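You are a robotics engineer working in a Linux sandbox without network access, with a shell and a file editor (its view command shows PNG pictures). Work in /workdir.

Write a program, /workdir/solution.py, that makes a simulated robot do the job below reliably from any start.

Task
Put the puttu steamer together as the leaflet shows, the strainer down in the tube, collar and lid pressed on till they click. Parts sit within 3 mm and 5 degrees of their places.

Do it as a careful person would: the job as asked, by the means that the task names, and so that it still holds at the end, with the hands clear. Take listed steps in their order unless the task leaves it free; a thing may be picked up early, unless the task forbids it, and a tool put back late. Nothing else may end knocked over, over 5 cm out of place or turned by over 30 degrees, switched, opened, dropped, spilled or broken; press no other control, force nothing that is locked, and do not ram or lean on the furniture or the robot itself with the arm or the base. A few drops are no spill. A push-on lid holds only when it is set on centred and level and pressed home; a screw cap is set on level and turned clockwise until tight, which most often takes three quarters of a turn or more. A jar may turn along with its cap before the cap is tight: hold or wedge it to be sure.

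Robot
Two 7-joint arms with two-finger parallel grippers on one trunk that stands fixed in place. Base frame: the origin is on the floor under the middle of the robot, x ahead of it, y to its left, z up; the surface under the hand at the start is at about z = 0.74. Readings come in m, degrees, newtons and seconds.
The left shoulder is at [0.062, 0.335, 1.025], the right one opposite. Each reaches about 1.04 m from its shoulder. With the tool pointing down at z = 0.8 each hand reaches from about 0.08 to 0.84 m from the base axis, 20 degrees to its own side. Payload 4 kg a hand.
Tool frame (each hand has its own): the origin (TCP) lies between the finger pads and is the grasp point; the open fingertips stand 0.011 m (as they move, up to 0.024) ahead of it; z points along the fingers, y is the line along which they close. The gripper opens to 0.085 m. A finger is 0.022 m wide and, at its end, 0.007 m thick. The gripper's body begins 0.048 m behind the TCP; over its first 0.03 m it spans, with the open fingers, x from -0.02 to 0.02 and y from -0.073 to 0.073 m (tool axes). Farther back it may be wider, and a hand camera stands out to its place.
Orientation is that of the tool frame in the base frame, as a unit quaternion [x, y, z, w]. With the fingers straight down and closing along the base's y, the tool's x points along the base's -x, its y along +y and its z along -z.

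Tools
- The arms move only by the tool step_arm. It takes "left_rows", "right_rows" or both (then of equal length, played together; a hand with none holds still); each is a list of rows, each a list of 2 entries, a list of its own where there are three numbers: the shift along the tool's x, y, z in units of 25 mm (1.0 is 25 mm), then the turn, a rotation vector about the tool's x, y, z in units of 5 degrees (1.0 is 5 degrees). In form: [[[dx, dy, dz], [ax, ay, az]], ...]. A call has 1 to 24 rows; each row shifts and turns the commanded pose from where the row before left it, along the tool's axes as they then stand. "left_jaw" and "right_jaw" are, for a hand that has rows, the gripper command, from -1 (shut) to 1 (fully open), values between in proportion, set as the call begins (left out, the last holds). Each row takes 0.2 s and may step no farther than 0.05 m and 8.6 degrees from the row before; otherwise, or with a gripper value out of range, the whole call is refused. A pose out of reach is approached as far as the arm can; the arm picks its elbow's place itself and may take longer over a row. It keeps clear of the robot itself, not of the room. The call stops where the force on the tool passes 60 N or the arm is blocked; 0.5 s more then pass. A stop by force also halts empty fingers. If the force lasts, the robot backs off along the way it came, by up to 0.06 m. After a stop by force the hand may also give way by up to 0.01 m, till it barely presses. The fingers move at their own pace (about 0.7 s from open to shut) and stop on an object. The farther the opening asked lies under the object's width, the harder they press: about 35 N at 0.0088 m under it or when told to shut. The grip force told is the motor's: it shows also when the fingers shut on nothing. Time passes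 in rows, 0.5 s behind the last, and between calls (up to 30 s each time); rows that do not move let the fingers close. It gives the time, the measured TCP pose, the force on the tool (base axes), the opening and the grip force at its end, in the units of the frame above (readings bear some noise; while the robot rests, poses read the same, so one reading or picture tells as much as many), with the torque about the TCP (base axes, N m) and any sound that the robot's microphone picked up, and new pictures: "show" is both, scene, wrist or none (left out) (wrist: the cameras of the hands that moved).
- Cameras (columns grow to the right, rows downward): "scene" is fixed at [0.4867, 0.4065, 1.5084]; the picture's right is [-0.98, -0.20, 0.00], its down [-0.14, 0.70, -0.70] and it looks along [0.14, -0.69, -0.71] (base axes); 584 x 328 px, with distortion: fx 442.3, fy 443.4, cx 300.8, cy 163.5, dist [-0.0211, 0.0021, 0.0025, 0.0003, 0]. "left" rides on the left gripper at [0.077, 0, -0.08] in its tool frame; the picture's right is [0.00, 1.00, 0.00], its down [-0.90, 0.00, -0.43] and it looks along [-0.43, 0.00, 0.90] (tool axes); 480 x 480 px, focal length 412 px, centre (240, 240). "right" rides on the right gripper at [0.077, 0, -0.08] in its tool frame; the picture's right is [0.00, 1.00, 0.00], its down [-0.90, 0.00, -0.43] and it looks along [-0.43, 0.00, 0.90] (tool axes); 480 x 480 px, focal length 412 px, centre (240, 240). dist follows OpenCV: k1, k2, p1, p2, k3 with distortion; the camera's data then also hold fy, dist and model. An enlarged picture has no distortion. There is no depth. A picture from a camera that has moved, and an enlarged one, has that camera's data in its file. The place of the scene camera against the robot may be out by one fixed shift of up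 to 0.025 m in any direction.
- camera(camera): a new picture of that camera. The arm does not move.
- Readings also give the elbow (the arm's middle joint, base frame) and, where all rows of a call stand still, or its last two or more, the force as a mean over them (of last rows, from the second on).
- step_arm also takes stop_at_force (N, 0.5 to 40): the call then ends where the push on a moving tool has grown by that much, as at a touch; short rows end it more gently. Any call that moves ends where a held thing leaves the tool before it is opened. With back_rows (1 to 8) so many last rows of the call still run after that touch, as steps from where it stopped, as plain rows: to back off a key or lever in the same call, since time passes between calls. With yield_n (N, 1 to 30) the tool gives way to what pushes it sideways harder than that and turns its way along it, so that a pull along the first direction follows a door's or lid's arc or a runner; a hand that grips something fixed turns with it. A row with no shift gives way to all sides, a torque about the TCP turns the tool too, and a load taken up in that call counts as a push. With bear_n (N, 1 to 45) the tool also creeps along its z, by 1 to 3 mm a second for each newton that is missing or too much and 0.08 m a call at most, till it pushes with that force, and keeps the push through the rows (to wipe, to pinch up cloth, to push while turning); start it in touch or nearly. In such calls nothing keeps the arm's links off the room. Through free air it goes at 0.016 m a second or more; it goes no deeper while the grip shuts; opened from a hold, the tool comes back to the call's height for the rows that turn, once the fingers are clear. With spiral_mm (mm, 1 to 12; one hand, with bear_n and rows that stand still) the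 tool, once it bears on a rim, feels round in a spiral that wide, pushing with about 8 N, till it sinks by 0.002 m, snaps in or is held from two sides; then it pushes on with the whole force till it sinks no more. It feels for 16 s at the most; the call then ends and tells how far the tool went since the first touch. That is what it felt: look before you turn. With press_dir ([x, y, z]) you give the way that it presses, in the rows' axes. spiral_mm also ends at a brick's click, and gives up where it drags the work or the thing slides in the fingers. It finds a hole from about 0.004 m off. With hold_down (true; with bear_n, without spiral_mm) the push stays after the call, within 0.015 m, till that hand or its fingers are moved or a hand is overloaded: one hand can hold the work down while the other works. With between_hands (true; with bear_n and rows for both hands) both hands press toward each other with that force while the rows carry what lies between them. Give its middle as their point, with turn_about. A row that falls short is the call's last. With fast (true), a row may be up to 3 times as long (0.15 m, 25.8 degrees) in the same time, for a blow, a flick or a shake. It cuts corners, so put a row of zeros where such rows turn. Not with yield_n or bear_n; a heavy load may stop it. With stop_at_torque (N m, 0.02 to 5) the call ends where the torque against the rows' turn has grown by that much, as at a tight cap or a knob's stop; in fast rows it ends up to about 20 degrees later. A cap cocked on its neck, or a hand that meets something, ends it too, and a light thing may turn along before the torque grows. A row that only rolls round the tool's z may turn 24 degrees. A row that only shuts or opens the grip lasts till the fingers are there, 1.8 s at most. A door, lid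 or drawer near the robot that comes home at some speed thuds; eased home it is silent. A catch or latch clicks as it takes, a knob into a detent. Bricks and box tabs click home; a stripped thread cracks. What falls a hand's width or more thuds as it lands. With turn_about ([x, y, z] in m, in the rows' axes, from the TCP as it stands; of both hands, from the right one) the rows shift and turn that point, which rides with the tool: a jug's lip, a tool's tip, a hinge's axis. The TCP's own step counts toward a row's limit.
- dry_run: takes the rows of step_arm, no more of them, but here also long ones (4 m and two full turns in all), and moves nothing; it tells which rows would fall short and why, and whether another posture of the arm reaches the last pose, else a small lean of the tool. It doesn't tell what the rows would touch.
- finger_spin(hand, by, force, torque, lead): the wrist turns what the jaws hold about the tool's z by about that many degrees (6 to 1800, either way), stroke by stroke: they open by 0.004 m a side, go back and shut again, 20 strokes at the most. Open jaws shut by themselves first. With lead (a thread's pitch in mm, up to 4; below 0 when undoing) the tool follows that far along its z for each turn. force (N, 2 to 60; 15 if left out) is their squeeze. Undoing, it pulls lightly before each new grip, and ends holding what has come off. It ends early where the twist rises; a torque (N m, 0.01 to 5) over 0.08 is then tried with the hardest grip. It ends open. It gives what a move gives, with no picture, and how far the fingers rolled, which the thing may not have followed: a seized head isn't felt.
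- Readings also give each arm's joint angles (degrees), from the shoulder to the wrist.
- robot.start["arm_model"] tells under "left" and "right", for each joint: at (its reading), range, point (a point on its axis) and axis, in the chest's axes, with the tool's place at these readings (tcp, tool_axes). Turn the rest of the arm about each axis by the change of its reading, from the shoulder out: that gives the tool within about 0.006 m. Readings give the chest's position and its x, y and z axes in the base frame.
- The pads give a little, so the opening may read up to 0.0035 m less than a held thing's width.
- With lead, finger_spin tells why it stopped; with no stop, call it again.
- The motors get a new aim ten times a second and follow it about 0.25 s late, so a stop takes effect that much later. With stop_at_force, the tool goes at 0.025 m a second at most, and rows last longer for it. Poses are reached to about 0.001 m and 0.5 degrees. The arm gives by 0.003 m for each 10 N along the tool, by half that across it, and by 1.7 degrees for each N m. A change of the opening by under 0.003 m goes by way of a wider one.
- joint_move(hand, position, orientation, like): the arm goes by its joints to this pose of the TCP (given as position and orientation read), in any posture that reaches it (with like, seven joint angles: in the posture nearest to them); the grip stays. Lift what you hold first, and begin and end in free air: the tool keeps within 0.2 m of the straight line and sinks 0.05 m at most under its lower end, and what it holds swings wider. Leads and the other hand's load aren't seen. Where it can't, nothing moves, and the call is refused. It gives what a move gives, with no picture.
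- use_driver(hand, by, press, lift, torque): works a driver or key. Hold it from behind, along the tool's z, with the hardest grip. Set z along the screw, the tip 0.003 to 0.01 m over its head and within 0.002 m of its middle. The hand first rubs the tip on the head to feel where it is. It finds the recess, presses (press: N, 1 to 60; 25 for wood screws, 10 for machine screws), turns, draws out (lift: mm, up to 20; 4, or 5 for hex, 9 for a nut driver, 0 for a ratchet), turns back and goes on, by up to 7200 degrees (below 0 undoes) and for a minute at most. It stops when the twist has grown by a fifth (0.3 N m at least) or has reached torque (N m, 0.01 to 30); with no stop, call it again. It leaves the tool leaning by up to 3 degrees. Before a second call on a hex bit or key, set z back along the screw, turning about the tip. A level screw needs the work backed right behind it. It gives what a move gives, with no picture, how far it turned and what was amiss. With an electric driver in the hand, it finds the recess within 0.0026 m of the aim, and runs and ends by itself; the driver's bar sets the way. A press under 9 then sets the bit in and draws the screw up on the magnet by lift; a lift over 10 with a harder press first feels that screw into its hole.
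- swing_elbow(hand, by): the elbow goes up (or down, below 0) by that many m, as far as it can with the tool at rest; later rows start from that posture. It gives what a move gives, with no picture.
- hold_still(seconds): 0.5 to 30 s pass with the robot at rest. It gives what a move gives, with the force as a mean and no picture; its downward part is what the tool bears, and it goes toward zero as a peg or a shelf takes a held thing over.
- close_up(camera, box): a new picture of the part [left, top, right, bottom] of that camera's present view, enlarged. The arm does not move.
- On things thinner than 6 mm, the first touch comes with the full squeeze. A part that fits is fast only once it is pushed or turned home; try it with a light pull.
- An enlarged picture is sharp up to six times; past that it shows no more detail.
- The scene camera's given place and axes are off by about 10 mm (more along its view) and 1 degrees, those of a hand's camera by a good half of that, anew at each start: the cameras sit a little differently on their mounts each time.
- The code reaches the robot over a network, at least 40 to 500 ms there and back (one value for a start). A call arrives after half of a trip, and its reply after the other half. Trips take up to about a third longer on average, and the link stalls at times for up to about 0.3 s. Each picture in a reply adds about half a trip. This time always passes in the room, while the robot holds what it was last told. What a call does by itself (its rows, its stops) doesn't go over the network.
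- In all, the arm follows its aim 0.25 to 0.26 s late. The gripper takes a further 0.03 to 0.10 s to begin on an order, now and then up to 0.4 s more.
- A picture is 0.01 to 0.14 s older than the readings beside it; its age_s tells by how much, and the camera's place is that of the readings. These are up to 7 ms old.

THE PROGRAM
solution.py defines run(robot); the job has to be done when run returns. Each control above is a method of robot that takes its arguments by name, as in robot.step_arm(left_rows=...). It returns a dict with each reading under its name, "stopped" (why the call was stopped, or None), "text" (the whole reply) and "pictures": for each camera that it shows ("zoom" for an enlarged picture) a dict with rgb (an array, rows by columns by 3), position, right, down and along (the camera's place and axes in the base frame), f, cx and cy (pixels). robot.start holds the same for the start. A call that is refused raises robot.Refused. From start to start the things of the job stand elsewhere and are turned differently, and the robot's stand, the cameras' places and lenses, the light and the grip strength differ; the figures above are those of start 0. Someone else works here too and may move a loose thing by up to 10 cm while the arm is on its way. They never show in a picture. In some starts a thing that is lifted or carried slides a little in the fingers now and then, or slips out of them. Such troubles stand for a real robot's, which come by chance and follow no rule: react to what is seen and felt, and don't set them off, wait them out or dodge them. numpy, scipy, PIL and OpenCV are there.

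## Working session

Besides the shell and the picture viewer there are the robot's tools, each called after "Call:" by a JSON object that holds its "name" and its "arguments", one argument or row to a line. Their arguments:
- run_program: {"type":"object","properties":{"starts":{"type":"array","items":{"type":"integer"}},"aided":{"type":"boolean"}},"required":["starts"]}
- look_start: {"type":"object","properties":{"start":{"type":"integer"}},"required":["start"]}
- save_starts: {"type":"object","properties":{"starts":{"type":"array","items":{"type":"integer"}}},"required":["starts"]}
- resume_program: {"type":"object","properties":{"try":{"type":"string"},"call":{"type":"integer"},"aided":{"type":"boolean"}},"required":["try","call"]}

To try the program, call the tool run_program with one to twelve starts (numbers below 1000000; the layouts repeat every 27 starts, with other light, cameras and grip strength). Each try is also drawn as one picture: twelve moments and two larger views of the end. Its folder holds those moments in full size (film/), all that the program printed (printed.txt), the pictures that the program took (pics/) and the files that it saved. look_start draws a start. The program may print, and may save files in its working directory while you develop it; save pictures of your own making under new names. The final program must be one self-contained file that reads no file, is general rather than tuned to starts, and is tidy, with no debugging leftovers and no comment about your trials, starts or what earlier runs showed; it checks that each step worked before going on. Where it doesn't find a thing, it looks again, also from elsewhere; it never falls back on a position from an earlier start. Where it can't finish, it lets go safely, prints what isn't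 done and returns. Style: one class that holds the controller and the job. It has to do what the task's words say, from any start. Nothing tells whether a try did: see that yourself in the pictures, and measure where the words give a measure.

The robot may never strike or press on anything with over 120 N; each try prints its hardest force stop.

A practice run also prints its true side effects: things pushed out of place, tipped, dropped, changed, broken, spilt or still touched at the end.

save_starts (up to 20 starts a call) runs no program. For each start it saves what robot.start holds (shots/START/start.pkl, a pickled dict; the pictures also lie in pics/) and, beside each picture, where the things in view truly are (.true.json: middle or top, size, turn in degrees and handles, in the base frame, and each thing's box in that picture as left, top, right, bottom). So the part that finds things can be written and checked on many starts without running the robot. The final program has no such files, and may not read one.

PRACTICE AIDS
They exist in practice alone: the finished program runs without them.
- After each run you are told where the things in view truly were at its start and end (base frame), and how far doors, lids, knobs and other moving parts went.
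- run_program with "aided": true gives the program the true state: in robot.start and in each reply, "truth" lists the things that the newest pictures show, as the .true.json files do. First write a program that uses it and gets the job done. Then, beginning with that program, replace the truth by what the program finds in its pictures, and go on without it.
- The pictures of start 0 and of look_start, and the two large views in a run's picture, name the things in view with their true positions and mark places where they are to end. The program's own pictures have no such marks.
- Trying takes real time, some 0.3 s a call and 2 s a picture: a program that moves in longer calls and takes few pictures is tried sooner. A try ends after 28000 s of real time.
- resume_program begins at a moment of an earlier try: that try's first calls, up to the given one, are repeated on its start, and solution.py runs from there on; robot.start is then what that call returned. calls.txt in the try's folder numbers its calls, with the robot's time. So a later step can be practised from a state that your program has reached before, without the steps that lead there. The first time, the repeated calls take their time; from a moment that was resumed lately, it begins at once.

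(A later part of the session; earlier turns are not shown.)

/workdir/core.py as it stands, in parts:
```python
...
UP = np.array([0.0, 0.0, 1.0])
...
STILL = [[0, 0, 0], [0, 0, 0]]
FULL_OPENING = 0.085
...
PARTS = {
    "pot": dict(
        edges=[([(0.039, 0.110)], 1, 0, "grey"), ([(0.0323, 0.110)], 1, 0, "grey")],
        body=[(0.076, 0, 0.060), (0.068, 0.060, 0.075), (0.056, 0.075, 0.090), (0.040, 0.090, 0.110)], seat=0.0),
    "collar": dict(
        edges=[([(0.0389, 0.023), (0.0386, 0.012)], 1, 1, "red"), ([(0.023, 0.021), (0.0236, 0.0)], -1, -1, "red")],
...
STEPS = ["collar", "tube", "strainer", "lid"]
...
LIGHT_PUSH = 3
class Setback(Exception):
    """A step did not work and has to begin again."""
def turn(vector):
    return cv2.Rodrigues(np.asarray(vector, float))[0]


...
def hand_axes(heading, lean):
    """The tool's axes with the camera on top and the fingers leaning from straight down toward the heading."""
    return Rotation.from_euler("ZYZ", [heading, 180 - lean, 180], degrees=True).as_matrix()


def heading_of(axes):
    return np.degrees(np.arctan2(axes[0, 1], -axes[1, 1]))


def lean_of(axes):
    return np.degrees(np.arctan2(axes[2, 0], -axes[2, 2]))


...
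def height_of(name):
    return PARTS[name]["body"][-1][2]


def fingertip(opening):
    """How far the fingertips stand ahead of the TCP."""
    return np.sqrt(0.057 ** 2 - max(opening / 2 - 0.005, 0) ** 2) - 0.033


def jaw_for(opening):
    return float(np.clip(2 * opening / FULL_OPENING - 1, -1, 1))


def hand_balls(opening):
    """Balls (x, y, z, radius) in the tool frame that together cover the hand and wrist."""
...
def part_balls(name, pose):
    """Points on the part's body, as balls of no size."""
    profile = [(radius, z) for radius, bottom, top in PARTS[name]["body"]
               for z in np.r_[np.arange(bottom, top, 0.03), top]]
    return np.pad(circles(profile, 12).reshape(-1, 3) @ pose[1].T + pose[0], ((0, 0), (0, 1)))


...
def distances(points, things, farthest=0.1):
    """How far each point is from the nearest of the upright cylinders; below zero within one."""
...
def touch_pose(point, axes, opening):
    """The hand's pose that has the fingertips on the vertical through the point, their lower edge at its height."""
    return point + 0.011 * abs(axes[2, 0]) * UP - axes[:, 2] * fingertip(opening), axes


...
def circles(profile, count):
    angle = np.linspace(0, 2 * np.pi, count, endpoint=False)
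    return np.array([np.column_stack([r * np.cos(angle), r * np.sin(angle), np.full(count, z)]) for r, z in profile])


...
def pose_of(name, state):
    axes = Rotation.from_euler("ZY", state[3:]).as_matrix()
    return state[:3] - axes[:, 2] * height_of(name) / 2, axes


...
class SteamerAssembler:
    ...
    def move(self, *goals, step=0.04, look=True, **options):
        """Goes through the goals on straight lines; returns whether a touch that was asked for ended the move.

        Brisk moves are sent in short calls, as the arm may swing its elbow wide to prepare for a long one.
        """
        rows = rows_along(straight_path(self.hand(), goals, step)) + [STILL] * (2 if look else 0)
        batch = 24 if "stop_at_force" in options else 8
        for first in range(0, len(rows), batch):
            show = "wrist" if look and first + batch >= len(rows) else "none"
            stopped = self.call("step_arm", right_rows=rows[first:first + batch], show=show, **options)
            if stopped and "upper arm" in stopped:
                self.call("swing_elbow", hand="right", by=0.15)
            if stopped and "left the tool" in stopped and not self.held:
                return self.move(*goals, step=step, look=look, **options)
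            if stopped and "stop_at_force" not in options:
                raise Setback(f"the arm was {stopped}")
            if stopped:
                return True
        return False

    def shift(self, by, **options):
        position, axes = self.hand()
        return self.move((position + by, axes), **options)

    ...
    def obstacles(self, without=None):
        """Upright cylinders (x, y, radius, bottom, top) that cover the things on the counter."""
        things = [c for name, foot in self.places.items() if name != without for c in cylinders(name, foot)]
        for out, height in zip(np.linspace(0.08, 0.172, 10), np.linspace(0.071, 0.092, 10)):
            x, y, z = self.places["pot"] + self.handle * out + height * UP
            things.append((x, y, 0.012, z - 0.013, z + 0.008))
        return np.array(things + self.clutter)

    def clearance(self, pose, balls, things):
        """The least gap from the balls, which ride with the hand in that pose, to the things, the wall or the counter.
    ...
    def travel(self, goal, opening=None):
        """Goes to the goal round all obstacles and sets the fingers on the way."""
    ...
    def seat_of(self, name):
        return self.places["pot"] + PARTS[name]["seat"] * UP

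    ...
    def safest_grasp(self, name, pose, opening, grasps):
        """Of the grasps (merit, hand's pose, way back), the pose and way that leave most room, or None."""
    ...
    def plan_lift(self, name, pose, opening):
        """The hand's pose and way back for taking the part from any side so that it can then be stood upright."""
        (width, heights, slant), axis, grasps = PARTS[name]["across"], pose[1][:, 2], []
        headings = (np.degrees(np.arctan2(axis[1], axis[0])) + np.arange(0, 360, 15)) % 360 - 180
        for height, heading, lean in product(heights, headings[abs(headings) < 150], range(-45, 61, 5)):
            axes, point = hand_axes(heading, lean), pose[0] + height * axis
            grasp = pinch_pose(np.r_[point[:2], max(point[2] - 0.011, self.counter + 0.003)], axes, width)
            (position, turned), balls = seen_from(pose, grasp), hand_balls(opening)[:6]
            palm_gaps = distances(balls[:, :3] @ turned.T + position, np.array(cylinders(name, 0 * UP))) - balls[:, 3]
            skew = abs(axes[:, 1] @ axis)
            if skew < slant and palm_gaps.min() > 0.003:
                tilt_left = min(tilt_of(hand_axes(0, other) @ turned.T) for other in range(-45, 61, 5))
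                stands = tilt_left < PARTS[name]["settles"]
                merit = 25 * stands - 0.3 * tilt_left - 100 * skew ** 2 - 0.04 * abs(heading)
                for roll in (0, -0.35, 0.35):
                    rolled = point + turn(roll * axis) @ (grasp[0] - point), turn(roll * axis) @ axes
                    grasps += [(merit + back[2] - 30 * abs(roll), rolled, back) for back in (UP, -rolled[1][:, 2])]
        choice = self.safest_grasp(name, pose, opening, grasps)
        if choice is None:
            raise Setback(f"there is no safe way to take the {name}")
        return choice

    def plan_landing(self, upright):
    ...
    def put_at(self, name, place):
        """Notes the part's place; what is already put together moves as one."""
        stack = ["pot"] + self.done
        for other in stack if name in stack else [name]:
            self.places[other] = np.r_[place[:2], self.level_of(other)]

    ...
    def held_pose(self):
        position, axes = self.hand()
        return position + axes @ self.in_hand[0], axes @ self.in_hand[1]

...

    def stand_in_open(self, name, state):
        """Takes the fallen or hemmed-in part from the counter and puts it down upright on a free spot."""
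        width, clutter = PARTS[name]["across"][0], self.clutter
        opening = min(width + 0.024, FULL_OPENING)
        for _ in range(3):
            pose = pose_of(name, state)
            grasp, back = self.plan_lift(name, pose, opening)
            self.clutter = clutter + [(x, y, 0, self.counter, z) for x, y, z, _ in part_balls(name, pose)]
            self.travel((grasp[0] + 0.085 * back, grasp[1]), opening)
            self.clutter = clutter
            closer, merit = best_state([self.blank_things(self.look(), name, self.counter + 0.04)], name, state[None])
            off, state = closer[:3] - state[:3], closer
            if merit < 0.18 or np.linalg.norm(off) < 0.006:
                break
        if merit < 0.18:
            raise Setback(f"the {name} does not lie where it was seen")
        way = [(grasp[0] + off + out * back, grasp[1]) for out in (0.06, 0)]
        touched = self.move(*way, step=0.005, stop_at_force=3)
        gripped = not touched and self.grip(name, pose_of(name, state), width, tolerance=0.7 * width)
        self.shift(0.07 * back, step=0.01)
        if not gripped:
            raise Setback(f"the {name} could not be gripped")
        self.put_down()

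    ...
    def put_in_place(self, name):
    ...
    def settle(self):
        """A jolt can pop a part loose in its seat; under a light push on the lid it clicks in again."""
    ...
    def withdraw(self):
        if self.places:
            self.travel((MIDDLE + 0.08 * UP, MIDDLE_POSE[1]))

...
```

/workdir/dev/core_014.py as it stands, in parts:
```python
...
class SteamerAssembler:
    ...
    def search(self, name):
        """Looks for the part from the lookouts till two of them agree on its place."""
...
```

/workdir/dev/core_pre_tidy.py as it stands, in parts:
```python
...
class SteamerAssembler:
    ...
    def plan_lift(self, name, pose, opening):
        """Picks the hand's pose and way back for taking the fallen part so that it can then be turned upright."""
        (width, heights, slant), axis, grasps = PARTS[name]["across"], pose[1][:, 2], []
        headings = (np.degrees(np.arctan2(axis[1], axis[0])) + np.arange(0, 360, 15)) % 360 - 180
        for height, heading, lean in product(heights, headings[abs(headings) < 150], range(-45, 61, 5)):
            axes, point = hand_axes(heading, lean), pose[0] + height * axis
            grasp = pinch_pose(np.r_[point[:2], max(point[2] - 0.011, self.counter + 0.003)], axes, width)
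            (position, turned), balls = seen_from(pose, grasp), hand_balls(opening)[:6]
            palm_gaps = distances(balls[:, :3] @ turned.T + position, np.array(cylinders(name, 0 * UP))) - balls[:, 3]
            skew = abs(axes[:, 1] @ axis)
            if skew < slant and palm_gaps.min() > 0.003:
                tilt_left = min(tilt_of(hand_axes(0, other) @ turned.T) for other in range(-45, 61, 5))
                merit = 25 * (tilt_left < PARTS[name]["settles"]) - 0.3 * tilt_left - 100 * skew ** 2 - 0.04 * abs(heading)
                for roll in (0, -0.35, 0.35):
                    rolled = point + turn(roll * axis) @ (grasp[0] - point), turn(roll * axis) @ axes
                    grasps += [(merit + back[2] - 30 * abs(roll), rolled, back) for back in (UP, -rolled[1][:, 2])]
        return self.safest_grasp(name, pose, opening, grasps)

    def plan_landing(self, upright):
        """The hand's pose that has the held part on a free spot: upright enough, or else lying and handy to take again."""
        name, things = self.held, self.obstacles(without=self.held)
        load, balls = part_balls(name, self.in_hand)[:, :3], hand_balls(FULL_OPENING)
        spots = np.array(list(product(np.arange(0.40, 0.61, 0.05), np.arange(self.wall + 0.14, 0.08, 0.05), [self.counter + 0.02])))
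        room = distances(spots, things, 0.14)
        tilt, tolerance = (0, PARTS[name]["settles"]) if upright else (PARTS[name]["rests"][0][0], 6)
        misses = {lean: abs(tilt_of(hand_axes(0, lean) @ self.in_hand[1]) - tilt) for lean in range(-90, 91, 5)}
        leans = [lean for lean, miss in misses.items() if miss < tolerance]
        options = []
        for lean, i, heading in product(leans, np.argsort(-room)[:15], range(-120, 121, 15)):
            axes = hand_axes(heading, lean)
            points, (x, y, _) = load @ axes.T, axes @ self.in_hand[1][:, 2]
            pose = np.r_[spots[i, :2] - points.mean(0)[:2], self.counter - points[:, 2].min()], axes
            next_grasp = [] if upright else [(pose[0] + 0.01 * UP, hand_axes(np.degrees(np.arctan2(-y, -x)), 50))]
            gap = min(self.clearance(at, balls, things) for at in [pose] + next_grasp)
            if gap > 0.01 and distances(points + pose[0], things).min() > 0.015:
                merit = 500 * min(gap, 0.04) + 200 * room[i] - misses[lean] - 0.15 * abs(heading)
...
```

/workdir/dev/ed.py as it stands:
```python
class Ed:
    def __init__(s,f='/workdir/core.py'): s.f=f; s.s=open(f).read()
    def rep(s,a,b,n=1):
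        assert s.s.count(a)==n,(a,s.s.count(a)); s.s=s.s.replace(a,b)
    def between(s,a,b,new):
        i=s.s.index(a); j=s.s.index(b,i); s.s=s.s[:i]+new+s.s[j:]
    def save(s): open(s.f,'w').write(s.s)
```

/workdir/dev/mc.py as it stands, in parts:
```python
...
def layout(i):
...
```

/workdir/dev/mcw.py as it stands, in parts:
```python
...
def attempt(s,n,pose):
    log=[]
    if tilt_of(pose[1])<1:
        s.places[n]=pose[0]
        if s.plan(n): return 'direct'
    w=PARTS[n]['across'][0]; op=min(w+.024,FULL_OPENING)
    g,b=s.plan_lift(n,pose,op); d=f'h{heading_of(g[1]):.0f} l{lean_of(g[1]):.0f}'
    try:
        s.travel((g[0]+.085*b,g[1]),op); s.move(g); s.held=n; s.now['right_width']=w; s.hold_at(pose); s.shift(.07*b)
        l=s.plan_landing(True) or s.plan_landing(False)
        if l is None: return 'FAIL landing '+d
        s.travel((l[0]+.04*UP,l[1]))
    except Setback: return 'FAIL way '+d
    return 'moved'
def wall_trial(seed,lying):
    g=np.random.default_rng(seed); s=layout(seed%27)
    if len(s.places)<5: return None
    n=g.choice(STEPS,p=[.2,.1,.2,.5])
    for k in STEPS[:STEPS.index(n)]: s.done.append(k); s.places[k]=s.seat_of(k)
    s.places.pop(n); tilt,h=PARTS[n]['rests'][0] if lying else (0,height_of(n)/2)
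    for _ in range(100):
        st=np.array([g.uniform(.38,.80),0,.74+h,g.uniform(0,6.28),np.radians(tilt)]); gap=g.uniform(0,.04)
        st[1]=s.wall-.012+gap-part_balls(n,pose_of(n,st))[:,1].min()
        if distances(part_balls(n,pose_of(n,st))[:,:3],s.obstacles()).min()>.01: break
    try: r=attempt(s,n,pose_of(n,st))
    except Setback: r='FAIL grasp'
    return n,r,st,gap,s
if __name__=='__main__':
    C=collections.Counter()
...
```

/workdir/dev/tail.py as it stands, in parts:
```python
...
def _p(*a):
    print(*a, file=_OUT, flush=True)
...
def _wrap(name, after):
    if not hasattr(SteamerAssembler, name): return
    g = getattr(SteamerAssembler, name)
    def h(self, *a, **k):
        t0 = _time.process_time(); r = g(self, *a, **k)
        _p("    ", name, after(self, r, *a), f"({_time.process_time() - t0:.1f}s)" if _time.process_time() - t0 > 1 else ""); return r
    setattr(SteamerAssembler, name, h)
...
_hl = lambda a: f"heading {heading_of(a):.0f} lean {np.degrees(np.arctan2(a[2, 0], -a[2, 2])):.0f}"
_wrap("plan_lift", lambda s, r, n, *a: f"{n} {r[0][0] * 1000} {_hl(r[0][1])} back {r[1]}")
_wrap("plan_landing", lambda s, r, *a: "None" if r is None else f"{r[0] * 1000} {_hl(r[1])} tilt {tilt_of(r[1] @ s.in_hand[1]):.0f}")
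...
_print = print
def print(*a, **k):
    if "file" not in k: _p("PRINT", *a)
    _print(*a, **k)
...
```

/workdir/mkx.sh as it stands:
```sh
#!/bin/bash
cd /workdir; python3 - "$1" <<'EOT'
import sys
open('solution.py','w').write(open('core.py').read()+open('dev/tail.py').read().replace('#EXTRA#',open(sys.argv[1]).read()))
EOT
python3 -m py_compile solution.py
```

```bash
cd /workdir/dev; cat > mcp.py <<'E'
from mcw import *
def pot_case(seed):
    g=np.random.default_rng(seed); s=layout(seed%27)
    if len(s.places)<5: return None
    n=str(g.choice(STEPS,p=[.25,.1,.15,.5]))
    for k in STEPS[:STEPS.index(n)]: s.done.append(k); s.places[k]=s.seat_of(k)
    s.places.pop(n); rests=[(0,height_of(n)/2)]+PARTS[n]['rests']
    P=dict(collar=[.5,.45,.05],tube=[.05,.95],strainer=[.15,.85],lid=[.4,.55,.05])[n]
    tilt,h=rests[g.choice(len(rests),p=P)]; things=s.obstacles(); pot=s.places['pot']
    for _ in range(1000):
        a=g.uniform(0,6.283); r=g.uniform(.07,.2)
        st=np.array([pot[0]+r*np.cos(a),pot[1]+r*np.sin(a),.74+h,g.uniform(0,6.28),np.radians(tilt)])
        B=part_balls(n,pose_of(n,st))[:,:3]
        # the belly overhangs: radius 0.05 at the counter, 0.076 at z 0.04
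        z=B[:,2]-.74; rad=np.interp(z,[0,.01,.02,.035,.06,.11],[.05,.064,.071,.076,.074,.04])
        gap=min((np.hypot(*(B[:,:2]-pot[:2]).T)-rad).min(),distances(B,things[4:]).min(),(B[:,1]-s.wall+.012).min())
        if 0<gap<.05: break
    return s,n,st,gap,np.degrees((a-np.arctan2(s.handle[1],s.handle[0])+np.pi)%(2*np.pi)-np.pi),np.degrees((a+np.pi)%(2*np.pi)-np.pi),r
if __name__=='__main__':
    C=collections.Counter()
    for seed in range(*map(int,sys.argv[1:4])):
        o=pot_case(seed)
        if not o: continue
        s,n,st,gap,ah,a,r=o
        try: res=attempt(s,n,pose_of(n,st))
        except Setback: res='FAIL grasp'
        C[n,round(np.degrees(st[4])),' '.join(res.split()[:2])]+=1
        if 'FAIL' in res: print(seed,n,round(np.degrees(st[4])),res,f'r {r:.3f} gap {gap*1000:.0f} dir {a:.0f} from handle {ah:.0f} yaw-dir {(np.degrees(st[3])-a+180)%360-180:.0f} potx {s.places["pot"][0]:.2f}',flush=True)
    print(sorted(C.items()))
E
export OMP_NUM_THREADS=1; (timeout 570 python3 mcp.py 0 200 2 > a.txt &  timeout 570 python3 mcp.py 1 200 2 > b.txt; wait); cat a.txt b.txt | sort -k2,3 -s
```

```text
[(('collar', 0, 'FAIL grasp'), 3), (('collar', 0, 'direct'), 7), (('collar', 180, 'FAIL grasp'), 1), (('collar', 180, 'moved'), 13), (('lid', 0, 'FAIL grasp'), 4), (('lid', 0, 'direct'), 16), (('lid', 133, 'FAIL grasp'), 4), (('lid', 133, 'moved'), 32), (('lid', 180, 'moved'), 2), (('strainer', 0, 'direct'), 1), (('strainer', 99, 'FAIL grasp'), 1), (('strainer', 99, 'moved'), 8), (('tube', 0, 'direct'), 2), (('tube', 90, 'FAIL grasp'), 1), (('tube', 90, 'moved'), 5)]
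[(('collar', 0, 'direct'), 9), (('collar', 0, 'moved'), 1), (('collar', 180, 'moved'), 7), (('lid', 0, 'FAIL grasp'), 2), (('lid', 0, 'direct'), 14), (('lid', 133, 'FAIL grasp'), 1), (('lid', 133, 'moved'), 38), (('lid', 180, 'moved'), 4), (('strainer', 0, 'direct'), 2), (('strainer', 99, 'FAIL grasp'), 3), (('strainer', 99, 'moved'), 11), (('tube', 0, 'direct'), 1), (('tube', 90, 'FAIL grasp'), 2), (('tube', 90, 'moved'), 5)]
30 collar 0 FAIL grasp r 0.112 gap 1 dir -48 from handle -16 yaw-dir 87 potx 0.64
36 collar 0 FAIL grasp r 0.122 gap 13 dir -38 from handle -4 yaw-dir -76 potx 0.60
182 collar 0 FAIL grasp r 0.136 gap 25 dir -10 from handle 23 yaw-dir -129 potx 0.67
184 collar 180 FAIL grasp r 0.163 gap 43 dir -43 from handle -5 yaw-dir -28 potx 0.70
0 lid 0 FAIL grasp r 0.149 gap 31 dir -31 from handle 10 yaw-dir -66 potx 0.63
122 lid 0 FAIL grasp r 0.190 gap 39 dir -34 from handle 5 yaw-dir 45 potx 0.68
176 lid 0 FAIL grasp r 0.183 gap 45 dir -25 from handle 14 yaw-dir -40 potx 0.68
190 lid 0 FAIL grasp r 0.150 gap 29 dir -40 from handle -4 yaw-dir 83 potx 0.58
9 lid 0 FAIL grasp r 0.182 gap 37 dir -30 from handle 4 yaw-dir 1 potx 0.60
135 lid 0 FAIL grasp r 0.198 gap 41 dir -36 from handle 5 yaw-dir 116 potx 0.63
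4 lid 133 FAIL grasp r 0.141 gap 16 dir -46 from handle -7 yaw-dir 11 potx 0.64
28 lid 133 FAIL grasp r 0.115 gap 6 dir -13 from handle 23 yaw-dir 77 potx 0.58
52 lid 133 FAIL grasp r 0.122 gap 20 dir -11 from handle 24 yaw-dir 17 potx 0.60
174 lid 133 FAIL grasp r 0.124 gap 11 dir -28 from handle 3 yaw-dir 68 potx 0.58
89 lid 133 FAIL grasp r 0.171 gap 20 dir -36 from handle -3 yaw-dir -87 potx 0.62
18 strainer 99 FAIL grasp r 0.081 gap 5 dir 101 from handle -37 yaw-dir -112 potx 0.51
33 strainer 99 FAIL grasp r 0.103 gap 22 dir -33 from handle 2 yaw-dir -115 potx 0.60
81 strainer 99 FAIL grasp r 0.149 gap 23 dir -32 from handle 9 yaw-dir -168 potx 0.63
129 strainer 99 FAIL grasp r 0.186 gap 27 dir -37 from handle -2 yaw-dir -44 potx 0.60
12 tube 90 FAIL grasp r 0.182 gap 22 dir -37 from handle -6 yaw-dir 38 potx 0.58
35 tube 90 FAIL grasp r 0.193 gap 20 dir -23 from handle 10 yaw-dir 58 potx 0.62
157 tube 90 FAIL grasp r 0.156 gap 12 dir -50 from handle -12 yaw-dir 125 potx 0.70
```

```bash
cd /workdir/dev; cp ../core.py core_v040a.py; cat > e2.py <<'E'
from ed import Ed
e=Ed()
e.rep('batch = 24 if "stop_at_force" in options else 8','batch = 8 if step > 0.02 else 24')
e.rep('''        choice = self.safest_grasp(name, pose, opening, grasps)
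        if choice is None:
            raise Setback(f"there is no safe way to take the {name}")
        return choice
''','''        return self.safest_grasp(name, pose, opening, grasps)

    def plan_drag(self, name, pose):
        """The hand's pose with the shut fingertips just over the part, and the way to draw it into the open."""
        things, balls, drags = self.obstacles(without=name), hand_balls(0), []
        middle, top = pose[0] + pose[1][:, 2] * height_of(name) / 2, part_balls(name, pose)[:, 2].max()
        pulls = circles([(1, 0)], 16)[0]
        ends = np.r_[middle[:2], self.counter + 0.075] + 0.07 * pulls
        room = np.minimum(distances(ends, things), ends[:, 1] - self.wall)
        within = part_balls(name, (pose[0], pose[1] * (0.7, 0.7, 1)))
        spots = np.unique(within[:, :2].round(2), axis=0)
        for spot, heading, lean in product(spots, range(-135, 136, 15), range(0, 61, 15)):
            low, high = (touch_pose(np.r_[spot, z], hand_axes(heading, lean), 0)
                         for z in (self.counter + 0.01, top + 0.005))
            if all(self.clearance(at, balls, things) > 0.001 for at in (low, high)):
                merit = -500 * np.linalg.norm(spot - middle[:2]) - 0.04 * abs(heading)
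                drags += [(merit + 500 * room[i], high, pulls[i]) for i in np.argsort(-room)[:8:2]]
        return self.safest_grasp(name, pose, 0, drags)
''')
e.between('''    def stand_in_open(self''','''            closer, merit = best_state''','''    def travel_to_part(self, name, pose, goal, opening):
        """Goes to the goal and keeps clear of the part, which lies in that pose, too."""
        clutter = self.clutter
        self.clutter = clutter + [(x, y, 0, self.counter, z) for x, y, z, _ in part_balls(name, pose)]
        self.travel(goal, opening)
        self.clutter = clutter

    def drag_out(self, name, pose):
        """Draws a part that the fingers can't get round into the open, pressing lightly on its top."""
        choice = self.plan_drag(name, pose)
        if choice is None:
            raise Setback(f"there is no safe way to take the {name}")
        (position, axes), pull = choice
        self.travel_to_part(name, pose, (position + 0.085 * pull, axes), 0)
        self.places.pop(name, None)
        if not self.move((position, axes), step=0.005, stop_at_force=3):
            self.move(touch_pose(np.r_[(position + axes[:, 2] * fingertip(0))[:2], self.counter + 0.01], axes, 0),
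                      step=0.003, stop_at_force=2)
        self.shift(0.085 * pull, step=0.004, look=False, bear_n=LIGHT_PUSH, press_dir=(axes.T @ -UP).tolist())
        self.shift(0.07 * UP, step=0.01)

    def stand_in_open(self, name, state):
        """Takes the fallen or hemmed-in part from the counter and puts it down upright on a free spot."""
        width = PARTS[name]["across"][0]
        opening = min(width + 0.024, FULL_OPENING)
        for _ in range(3):
            pose = pose_of(name, state)
            choice = self.plan_lift(name, pose, opening)
            if choice is None:
                return self.drag_out(name, pose)
            grasp, back = choice
            self.travel_to_part(name, pose, (grasp[0] + 0.085 * back, grasp[1]), opening)
''')
e.save()
e=Ed('/workdir/dev/mcw.py')
e.rep("    g,b=s.plan_lift(n,pose,op); d=","""    c=s.plan_lift(n,pose,op)
    if c is None:
        t0=time.process_time(); c=s.plan_drag(n,pose)
        if c is None: return 'FAIL grasp'
        (p,a),b=c; tip=p+a[:,2]*fingertip(0); mid=pose[0]+pose[1][:,2]*height_of(n)/2
        d=f'h{heading_of(a):.0f} l{lean_of(a):.0f} pull {np.degrees(np.arctan2(b[1],b[0])):.0f} off {((tip-mid)[:2]*1000).round()} {time.process_time()-t0:.0f}s'
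        try: s.travel_to_part(n,pose,(p+.085*b,a),0)
        except Setback: return 'FAIL dragway '+d
        return 'FAIL->drag ok '+d
    g,b=c; d=""")
e.save()
e=Ed('/workdir/dev/mcp.py')
e.rep("for seed in range(*map(int,sys.argv[1:4])):","for seed in (range(*map(int,sys.argv[1:4])) if sys.argv[1]!='l' else map(int,sys.argv[2:])):")
e.save()
E
python3 e2.py; export OMP_NUM_THREADS=1; (timeout 570 python3 mcp.py l 30 36 182 184 0 122 176 190 9 135 4  > a.txt &  timeout 570 python3 mcp.py l 28 52 174 89 18 33 81 129 12 35 157 > b.txt; wait); cat a.txt b.txt | grep -v '^\['
```

```text
30 collar 0 FAIL->drag ok h45 l15 pull -113 off [ 11. -16.] 1s r 0.112 gap 1 dir -48 from handle -16 yaw-dir 87 potx 0.64
36 collar 0 FAIL->drag ok h30 l15 pull -113 off [ -6. -30.] 1s r 0.122 gap 13 dir -38 from handle -4 yaw-dir -76 potx 0.60
182 collar 0 FAIL->drag ok h30 l15 pull 90 off [12. 26.] 10s r 0.136 gap 25 dir -10 from handle 23 yaw-dir -129 potx 0.67
184 collar 180 FAIL->drag ok h0 l30 pull -135 off [-25. -13.] 1s r 0.163 gap 43 dir -43 from handle -5 yaw-dir -28 potx 0.70
0 lid 0 FAIL->drag ok h45 l0 pull 90 off [ 7. 23.] 5s r 0.149 gap 31 dir -31 from handle 10 yaw-dir -66 potx 0.63
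122 lid 0 FAIL grasp r 0.190 gap 39 dir -34 from handle 5 yaw-dir 45 potx 0.68
176 lid 0 FAIL->drag ok h-45 l45 pull 90 off [22.  3.] 16s r 0.183 gap 45 dir -25 from handle 14 yaw-dir -40 potx 0.68
190 lid 0 FAIL->drag ok h15 l45 pull -135 off [ -9. -21.] 1s r 0.150 gap 29 dir -40 from handle -4 yaw-dir 83 potx 0.58
9 lid 0 FAIL->drag ok h-60 l60 pull 68 off [13. 17.] 6s r 0.182 gap 37 dir -30 from handle 4 yaw-dir 1 potx 0.60
135 lid 0 FAIL grasp r 0.198 gap 41 dir -36 from handle 5 yaw-dir 116 potx 0.63
4 lid 133 FAIL->drag ok h15 l30 pull -135 off [-11. -18.] 0s r 0.141 gap 16 dir -46 from handle -7 yaw-dir 11 potx 0.64
28 lid 133 FAIL->drag ok h45 l15 pull 23 off [15. 20.] 3s r 0.115 gap 6 dir -13 from handle 23 yaw-dir 77 potx 0.58
52 lid 133 FAIL->drag ok h45 l15 pull 45 off [ 8. 16.] 3s r 0.122 gap 20 dir -11 from handle 24 yaw-dir 17 potx 0.60
174 lid 133 FAIL->drag ok h60 l15 pull -135 off [-14. -28.] 1s r 0.124 gap 11 dir -28 from handle 3 yaw-dir 68 potx 0.58
89 lid 133 FAIL->drag ok h15 l30 pull -158 off [ -6. -21.] 0s r 0.171 gap 20 dir -36 from handle -3 yaw-dir -87 potx 0.62
18 strainer 99 FAIL->drag ok h-60 l60 pull 90 off [1. 2.] 1s r 0.081 gap 5 dir 101 from handle -37 yaw-dir -112 potx 0.51
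33 strainer 99 FAIL->drag ok h-60 l15 pull 45 off [37. 32.] 2s r 0.103 gap 22 dir -33 from handle 2 yaw-dir -115 potx 0.60
81 strainer 99 FAIL->drag ok h-45 l30 pull -45 off [67. -6.] 7s r 0.149 gap 23 dir -32 from handle 9 yaw-dir -168 potx 0.63
129 strainer 99 FAIL->drag ok h135 l0 pull -135 off [  5. -38.] 1s r 0.186 gap 27 dir -37 from handle -2 yaw-dir -44 potx 0.60
12 tube 90 FAIL->drag ok h0 l30 pull -90 off [  1. -25.] 4s r 0.182 gap 22 dir -37 from handle -6 yaw-dir 38 potx 0.58
35 tube 90 FAIL->drag ok h-60 l60 pull 23 off [-4.  6.] 7s r 0.193 gap 20 dir -23 from handle 10 yaw-dir 58 potx 0.62
157 tube 90 FAIL->drag ok h0 l15 pull -135 off [ -6. -25.] 2s r 0.156 gap 12 dir -50 from handle -12 yaw-dir 125 potx 0.70
```

```bash
cd /workdir/dev; python3 - <<'E'
from ed import Ed
e=Ed('/workdir/dev/tail.py')
e.rep('''_wrap("plan_lift", lambda s, r, n, *a: f"{n} {r[0][0] * 1000} {_hl(r[0][1])} back {r[1]}")''','''_wrap("plan_lift", lambda s, r, n, *a: "None" if r is None else f"{n} {r[0][0] * 1000} {_hl(r[0][1])} back {r[1]}")
_wrap("plan_drag", lambda s, r, n, *a: "None" if r is None else f"{n} tip {(r[0][0] + r[0][1][:, 2] * 0.024) * 1000} {_hl(r[0][1])} pull {r[1]}")''')
e.save()
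E
cat > exp10.py <<'E'
def _assemble(s):
    s.mount_error = np.r_[np.array([-1.7, -5.3, 0.2]) / 1000, np.radians([-0.02, 0.39, -0.17])]
    s.wall, s.handle = -0.49, turn(np.radians(-39) * UP)[:, 0]
    s.places["pot"] = np.array([0.6947, -0.2053, 0.74]); s.done = STEPS[:3]; s.put_at("pot", s.places["pot"])
    s.put_in_place("lid"); s.settle(); s.withdraw()
SteamerAssembler.assemble = _assemble
E
cd ..; ./mkx.sh dev/exp10.py
```

```text
(no output)
```

Call:
{"name": "resume_program", "arguments": {
  "try": "034_start130",
  "call": 97,
  "aided": true
}}

```text
start 130: the program ran to its end; ended at 532 s after 111 calls; force stops 0; side effects: none; picture: runs/040_start130/film.png
truly, at the start (base frame, m): round-bellied steamer pot middle [0.733, -0.226, 0.795], turned -93.0 degrees; steamer tube middle [0.582, -0.025, 0.817], turned 19.0 degrees; long-stemmed strainer middle [0.515, -0.187, 0.801], turned -45.0 degrees; red rubber collar middle [0.507, -0.335, 0.752], turned 89.0 degrees; black-knobbed steamer lid middle [0.814, -0.039, 0.759], turned -81.0 degrees; brass ball stem middle [0.674, 0.068, 0.779], turned 90.0 degrees; flat brass ring middle [0.654, 0.158, 0.747], turned -90.0 degrees; tall vase stem middle [0.694, 0.248, 0.785], turned 90.0 degrees; pointed brass finial middle [0.629, 0.343, 0.772], turned 90.0 degrees
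truly, at the end (base frame, m): round-bellied steamer pot middle [0.732, -0.226, 0.795], turned -93.0 degrees; steamer tube middle [0.695, -0.205, 0.922], turned 23.0 degrees; red rubber collar middle [0.694, -0.205, 0.85], turned 100.0 degrees; black-knobbed steamer lid middle [0.695, -0.205, 1.005], turned -56.0 degrees; pointed brass finial middle [0.629, 0.343, 0.772], turned 90.0 degrees; tall vase stem middle [0.694, 0.248, 0.785], turned 90.0 degrees; brass lamp foot middle [0.754, 0.373, 0.778], turned 90.0 degrees; flat brass ring middle [0.654, 0.158, 0.747], turned -90.0 degrees
```

```bash
cd /workdir; cp core.py solution.py; grep -v "route\|travel\|rows=8 \|jaw=1.0\|locate\|check_hold" runs/040_start130/dev.txt | cut -c1-170 | head -60
```

```text
[2] t=266.2 joint_move position=[0.5, -0.25, 1.1] p=[ 499.7 -250.3 1100.3] F=[ 0.7 -0.3  0.4] w=50.0 
     best_state lid 9 156288 [ 740.  -286.2  760. ] [150.7 133. ] 0.46
     search_counter lid yaw 151 clutter 298 foot [ 752.4 -293.2  773.3] tilt 133.0 | err [ 0.  -0.2  0. ] tt 132 (5.7s)
     plan_lift None (1.9s)
     plan_drag lid tip [ 740.  -310.   801.3] heading 15 lean 0 pull [-0. -1.  0.] 
[22] t=317.5  rows=20 saf=3 p=[ 743.  -307.8  827.1] F=[-0.8  0.4 -0.5] w=0.0 
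[23] t=322.1  rows=20 saf=2 p=[ 740.4 -310.5  777.9] F=[ 0.5  0.2 -0.7] w=0.0 STOP touch 19
[24] t=327.2  rows=22 bear_n=3 press_dir=[-0.0, -0.0, 1.0] p=[ 740.5 -394.1  774.9] F=[-0.4  3.   3.4] w=0.0 
[25] t=329.6  rows=9 p=[ 740.4 -394.6  842.5] F=[-0.6 -0.1 -0.4] w=0.0 
[27] t=334.2  rows=6 p=[ 501.2 -249.2 1100.6] F=[ 0.3 -0.7  0.7] w=0.0 
[28] t=335.2 joint_move position=[0.5, -0.25, 1.1] p=[ 499.8 -249.6 1100.3] F=[-0.5 -0.9 -0.1] w=0.0 
     best_state lid 9 156288 [ 716.2 -373.1  760. ] [ 80.3 133. ] 0.57
     search_counter lid yaw 80 clutter 296 foot [ 713.8 -387.2  773.3] tilt 133.0 | err [ 0.2 -1.1  0. ] tt 133 (5.5s)
     plan_lift lid [ 714.8 -381.3  776.1] heading 80 lean -5 back [0. 0. 1.] (2.2s)
     best_state lid 1 1 [ 715.  -373.1  760. ] [ 81. 133.] 0.35
[49] t=387.6  rows=20 saf=3 p=[ 714.3 -380.7  774.9] F=[-0.6 -0.3  0.2] w=84.8 
[50] t=389.2  rows=3 jaw=-1.0 p=[ 714.5 -380.7  775.3] F=[-0.8 -0.4  2. ] w=66.0 
[51] t=391.7  rows=9 p=[ 714.2 -382.3  846. ] F=[ 0.  -0.1 -0.1] w=66.0 
     plan_landing None 
     plan_landing [ 444.  -306.   775.2] heading 45 lean -5 tilt 133 (1.1s)
[54] t=398.8  rows=2 p=[ 444.9 -308.   817.1] F=[-1.   0.3 -1. ] w=65.1 
[55] t=402.7  rows=17 saf=2 p=[ 446.1 -303.7  775.3] F=[-0.4  0.2  0.1] w=65.1 STOP touch 16
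[57] t=406.3  rows=7 p=[ 446.7 -304.5  842.3] F=[-0.2  0.2  0.2] w=85.2 
[60] t=412.5 joint_move position=[0.5, -0.25, 1.1] p=[ 500.  -249.8 1099.9] F=[ 0.5 -0.2 -0.1] w=85.2 
     best_state lid 9 156288 [ 446.3 -293.2  760. ] [ 26.3 133. ] 0.48
     search_counter lid yaw 26 clutter 289 foot [ 433.5 -299.5  773.3] tilt 133.0 | err [-1.7 -1.2  0. ] tt 132 (5.2s)
     plan_lift lid [ 443.1 -294.8  778.4] heading 26 lean -35 back [0. 0. 1.] (2.5s)
     best_state lid 1 1 [ 446.9 -293.8  760. ] [ 27.7 133. ] 0.34
[81] t=464.0  rows=20 saf=3 p=[ 444.  -296.2  778.6] F=[ 0.  -0.6  0.5] w=85.2 
[82] t=465.7  rows=3 jaw=-1.0 p=[ 444.1 -296.1  778.9] F=[ 0.  -0.4 -0.4] w=65.4 
[83] t=468.4  rows=10 p=[ 444.2 -296.5  848.2] F=[ 0.6  0.3 -0.7] w=65.4 
     plan_landing [ 440.9 -285.5  768.8] heading -60 lean 60 tilt 38 
[86] t=475.1  rows=4 p=[ 439.9 -285.2  810.3] F=[ 0.9  0.3 -0.6] w=65.4 
[87] t=479.1  rows=17 saf=2 p=[ 442.2 -285.3  768.8] F=[ 0.5 -0.2  1.3] w=65.4 STOP touch 16
[89] t=482.9  rows=7 p=[ 441.8 -284.6  842. ] F=[-0.5 -0.6  0.6] w=85.3 
     plan lid heading 0 lean 10 slant 0 set 11 
     plan lid heading 0 lean 10 slant 0 set 11 
[92] t=491.4  rows=6 jaw=0.18 p=[ 433.  -300.   875.3] F=[-0.7  0.   0.1] w=49.9 
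[93] t=493.1  rows=4 p=[ 434.  -301.1  816.1] F=[-0.6  0.   0.2] w=49.9 
[94] t=495.8  rows=9 saf=4 p=[ 434.6 -299.5  791. ] F=[-0.3  0.  -1.2] w=49.9 
[95] t=497.6  rows=3 jaw=-1.0 p=[ 434.6 -299.5  791. ] F=[ 0.3 -0.1  0.3] w=23.3 
[96] t=499.5  rows=6 p=[ 433.9 -298.7  840.8] F=[0.4 0.2 0.3] w=23.3 
[99] t=506.3  rows=6 p=[ 687.4 -205.7 1065.7] F=[ 0.4 -0.8  0.1] w=23.3 
[100] t=507.9  rows=4 p=[ 687.7 -205.8 1054.6] F=[ 0.1 -1.  -0.1] w=22.7 
[101] t=510.2  rows=11 saf=3 p=[ 688.  -206.  1040.1] F=[-0.1  1.1  0.6] w=22.7 STOP touch 8  heard: pop
[102] t=513.5  rows=24 saf=14 p=[ 687.9 -206.2 1038.5] F=[-1.  -0.1  1.2] w=22.7 STOP touch 13 heard: snap
     lower_in lid short -0.1 
[103] t=515.0  rows=3 jaw=-0.23 p=[ 687.9 -205.3 1037.7] F=[-0.3 -0.5  0.3] w=32.8  heard: snap
[104] t=516.7  rows=5 p=[ 688.3 -205.5 1083.2] F=[0.  0.1 0.3] w=33.3 
     inspect lid d=[-0.6 -0.1  0. ] tilt 0.9 foot [ 688.  -208.6  985.6] tilt 0.0 | err [-7.  -3.6  0.1] tt 0 clicks 1 m [ 46 -13] sh [100 100] 
[105] t=518.8  rows=6 jaw=-1.0 p=[ 686.7 -209.  1085.4] F=[-0.6 -0.2  0.7] w=0.2 
[107] t=524.2  rows=12 bear_n=3 press_dir=[-0.09, -0.0, 1.0] p=[ 686.3 -209.1 1048.3] F=[-0.8 -0.2  1.5] w=0.2 
[108] t=527.3  rows=12 bear_n=4 press_dir=[-0.09, -0.0, 1.0] p=[ 686.3 -209.  1048.3] F=[-0.4 -1.3  3.8] w=0.2 
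[109] t=528.6  rows=3 p=[ 686.1 -209.  1089.9] F=[ 0.6 -0.6  0.1] w=0.2 
     press_on lid force 4 
[111] t=532.3  rows=3 p=[ 501.  -250.3 1183.2] F=[0.1 0.2 0.4] w=0.2 
END {'pot': ([0.732, -0.226, 0.795], 0), 'tube': ([0.695, -0.205, 0.922], 0), 'strainer': ([0.695, -0.204, 0.927], 0), 'collar': ([0.694, -0.205, 0.85], 0), 'lid': ([0.69
```

View /workdir/runs/040_start130/film.png

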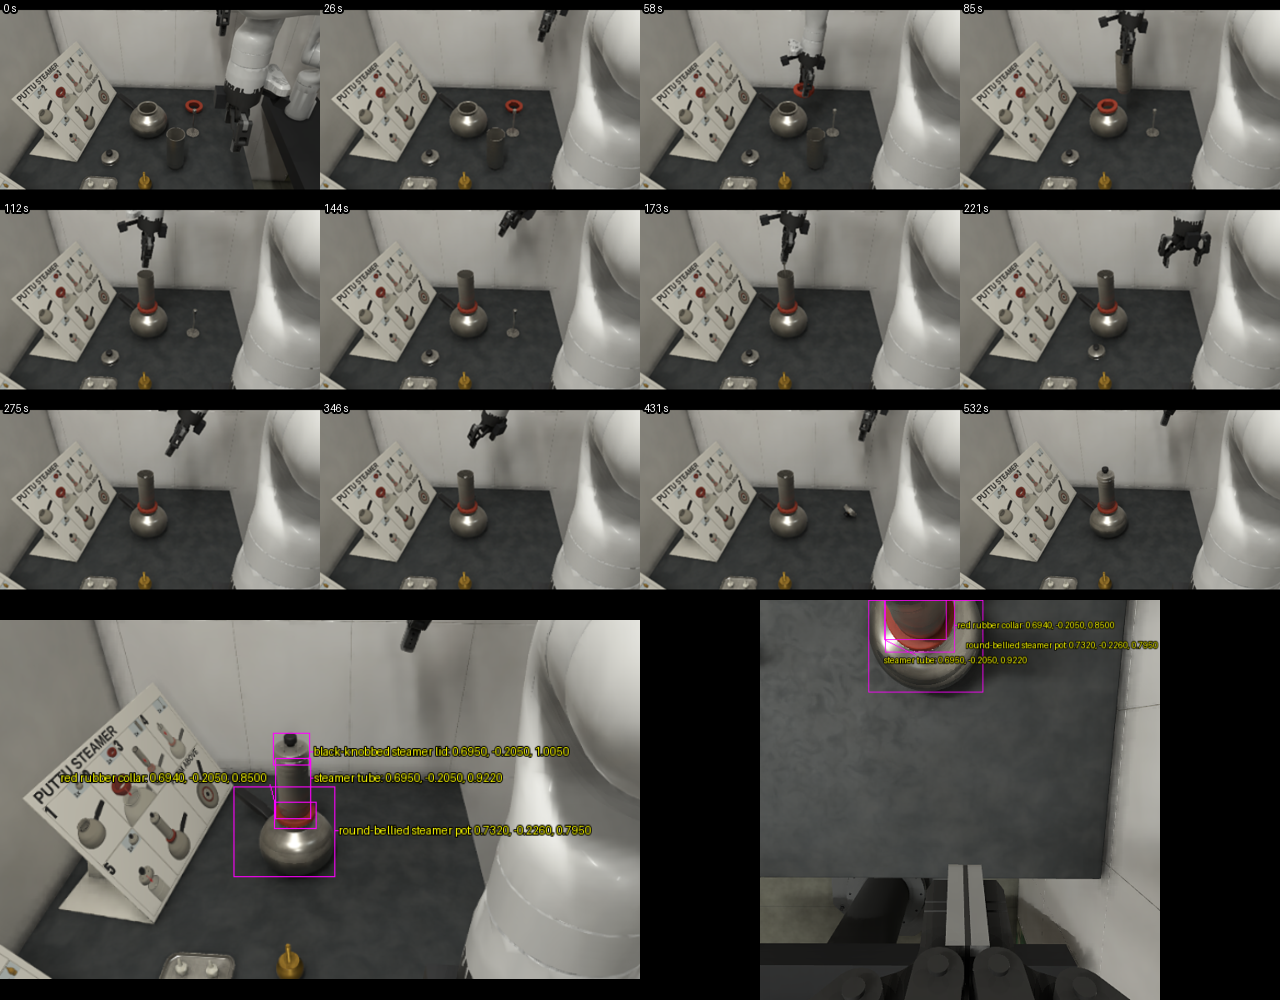

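```bash
cd /workdir/dev; cp ../core.py core_v040b.py; cat > exp11.py <<'E'
_rng = np.random.default_rng()
_left = dict(collar=1, tube=int(_rng.random() < 0.5), strainer=2, lid=3)
_st = dict(on=False, budget=0)
ATTEMPTS = 12
_call0, _take0, _lower0 = SteamerAssembler.call, SteamerAssembler.take, SteamerAssembler.lower_in
def _take(s, name):
    _st["on"] = False
    r = _take0(s, name)
    _st.update(on=_left[name] > 0, budget=int(_rng.integers(1, 28)))
    return r
def _lower(s, name):
    if _st["on"]:
        _st["budget"] = 1
    return _lower0(s, name)
def _call(s, control, **k):
    if _st["on"] and s.held and control == "step_arm":
        rows = k["right_rows"]
        if len(rows) < _st["budget"]:
            _st["budget"] -= len(rows)
        else:
            _st["on"] = False; _left[s.held] -= 1
            _call0(s, control, **dict(k, right_rows=rows[:_st["budget"]], show="none"))
            _p("DROP", s.held, s.held_pose()[0] * 1000, "pot", s.places["pot"] * 1000)
            _call0(s, control, right_rows=[STILL] * 2, right_jaw=jaw_for(s.grip_width + 0.014))
            _call0(s, control, right_rows=[STILL] * 3, right_jaw=-1)
            return _call0(s, control, **dict(k, right_rows=rows[_st["budget"]:] or [STILL]))
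    return _call0(s, control, **k)
SteamerAssembler.call, SteamerAssembler.take, SteamerAssembler.lower_in = _call, _take, _lower
_seen = []
def print(*a, **k):
    if "file" in k: return _print(*a, **k)
    _p("PRINT", *a); t = str(a[0])
    if "slipped" not in t:
        _print(t[:110]); _seen.append(t)
        if _seen.count(t) > 2: raise SystemError("stuck")
class _Light(list):
    def append(s, e):
        e["reply"] = dict(e["reply"]); super().append(e)
E
cat > dsum.py <<'E'
import sys,glob,re
for f in sorted(glob.glob(f'/workdir/runs/{sys.argv[1]}_start*/dev.txt'),key=lambda f:int(re.search(r'start(\d+)',f)[1])):
    out=[]; pot=None
    for l in open(f):
        l=l.strip(); n=lambda t:[float(x) for x in re.findall(r'-?\d+\.?\d*',t)]
        if l.startswith('DROP'):
            v=n(l); pot=v[3:5]; out.append(f'\n   {l.split()[1]} from {v[0]-pot[0]:.0f},{v[1]-pot[1]:.0f},{v[2]:.0f}:')
        elif l.startswith('search_counter') and pot:
            v=n(l.split('foot')[1]); e=max(map(abs,v[4:7])) if len(v)>7 else -1
            out.append(f'[{v[0]-pot[0]:.0f},{v[1]-pot[1]:.0f} t{v[3]:.0f}'+(f' ERR{e:.0f} tt{v[7]:.0f}' if e>5 else ' ?' if e<0 else '')+']')
        elif l.startswith('plan_drag'): out.append('DRAG'+('-none' if 'None' in l else ''))
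        elif l.startswith('PRINT') and 'slipped' not in l: out.append('!'+l[6:60])
        elif l.startswith('PRINT'): out.append('s')
        elif 'leant' in l or 'hardest' in l: out.append('LEANT')
        elif l.startswith('press_on'): out.append('p')
        elif l.startswith('holds_fast'): out.append('hf')
        elif l.startswith('search_steamer'): out.append('steamer?')
        elif l.startswith('Traceback'): out.append('TRACE')
    print(f.split('/')[-2],' '.join(out))
E
cd ..; ./mkx.sh dev/exp11.py
```

```text
(no output)
```

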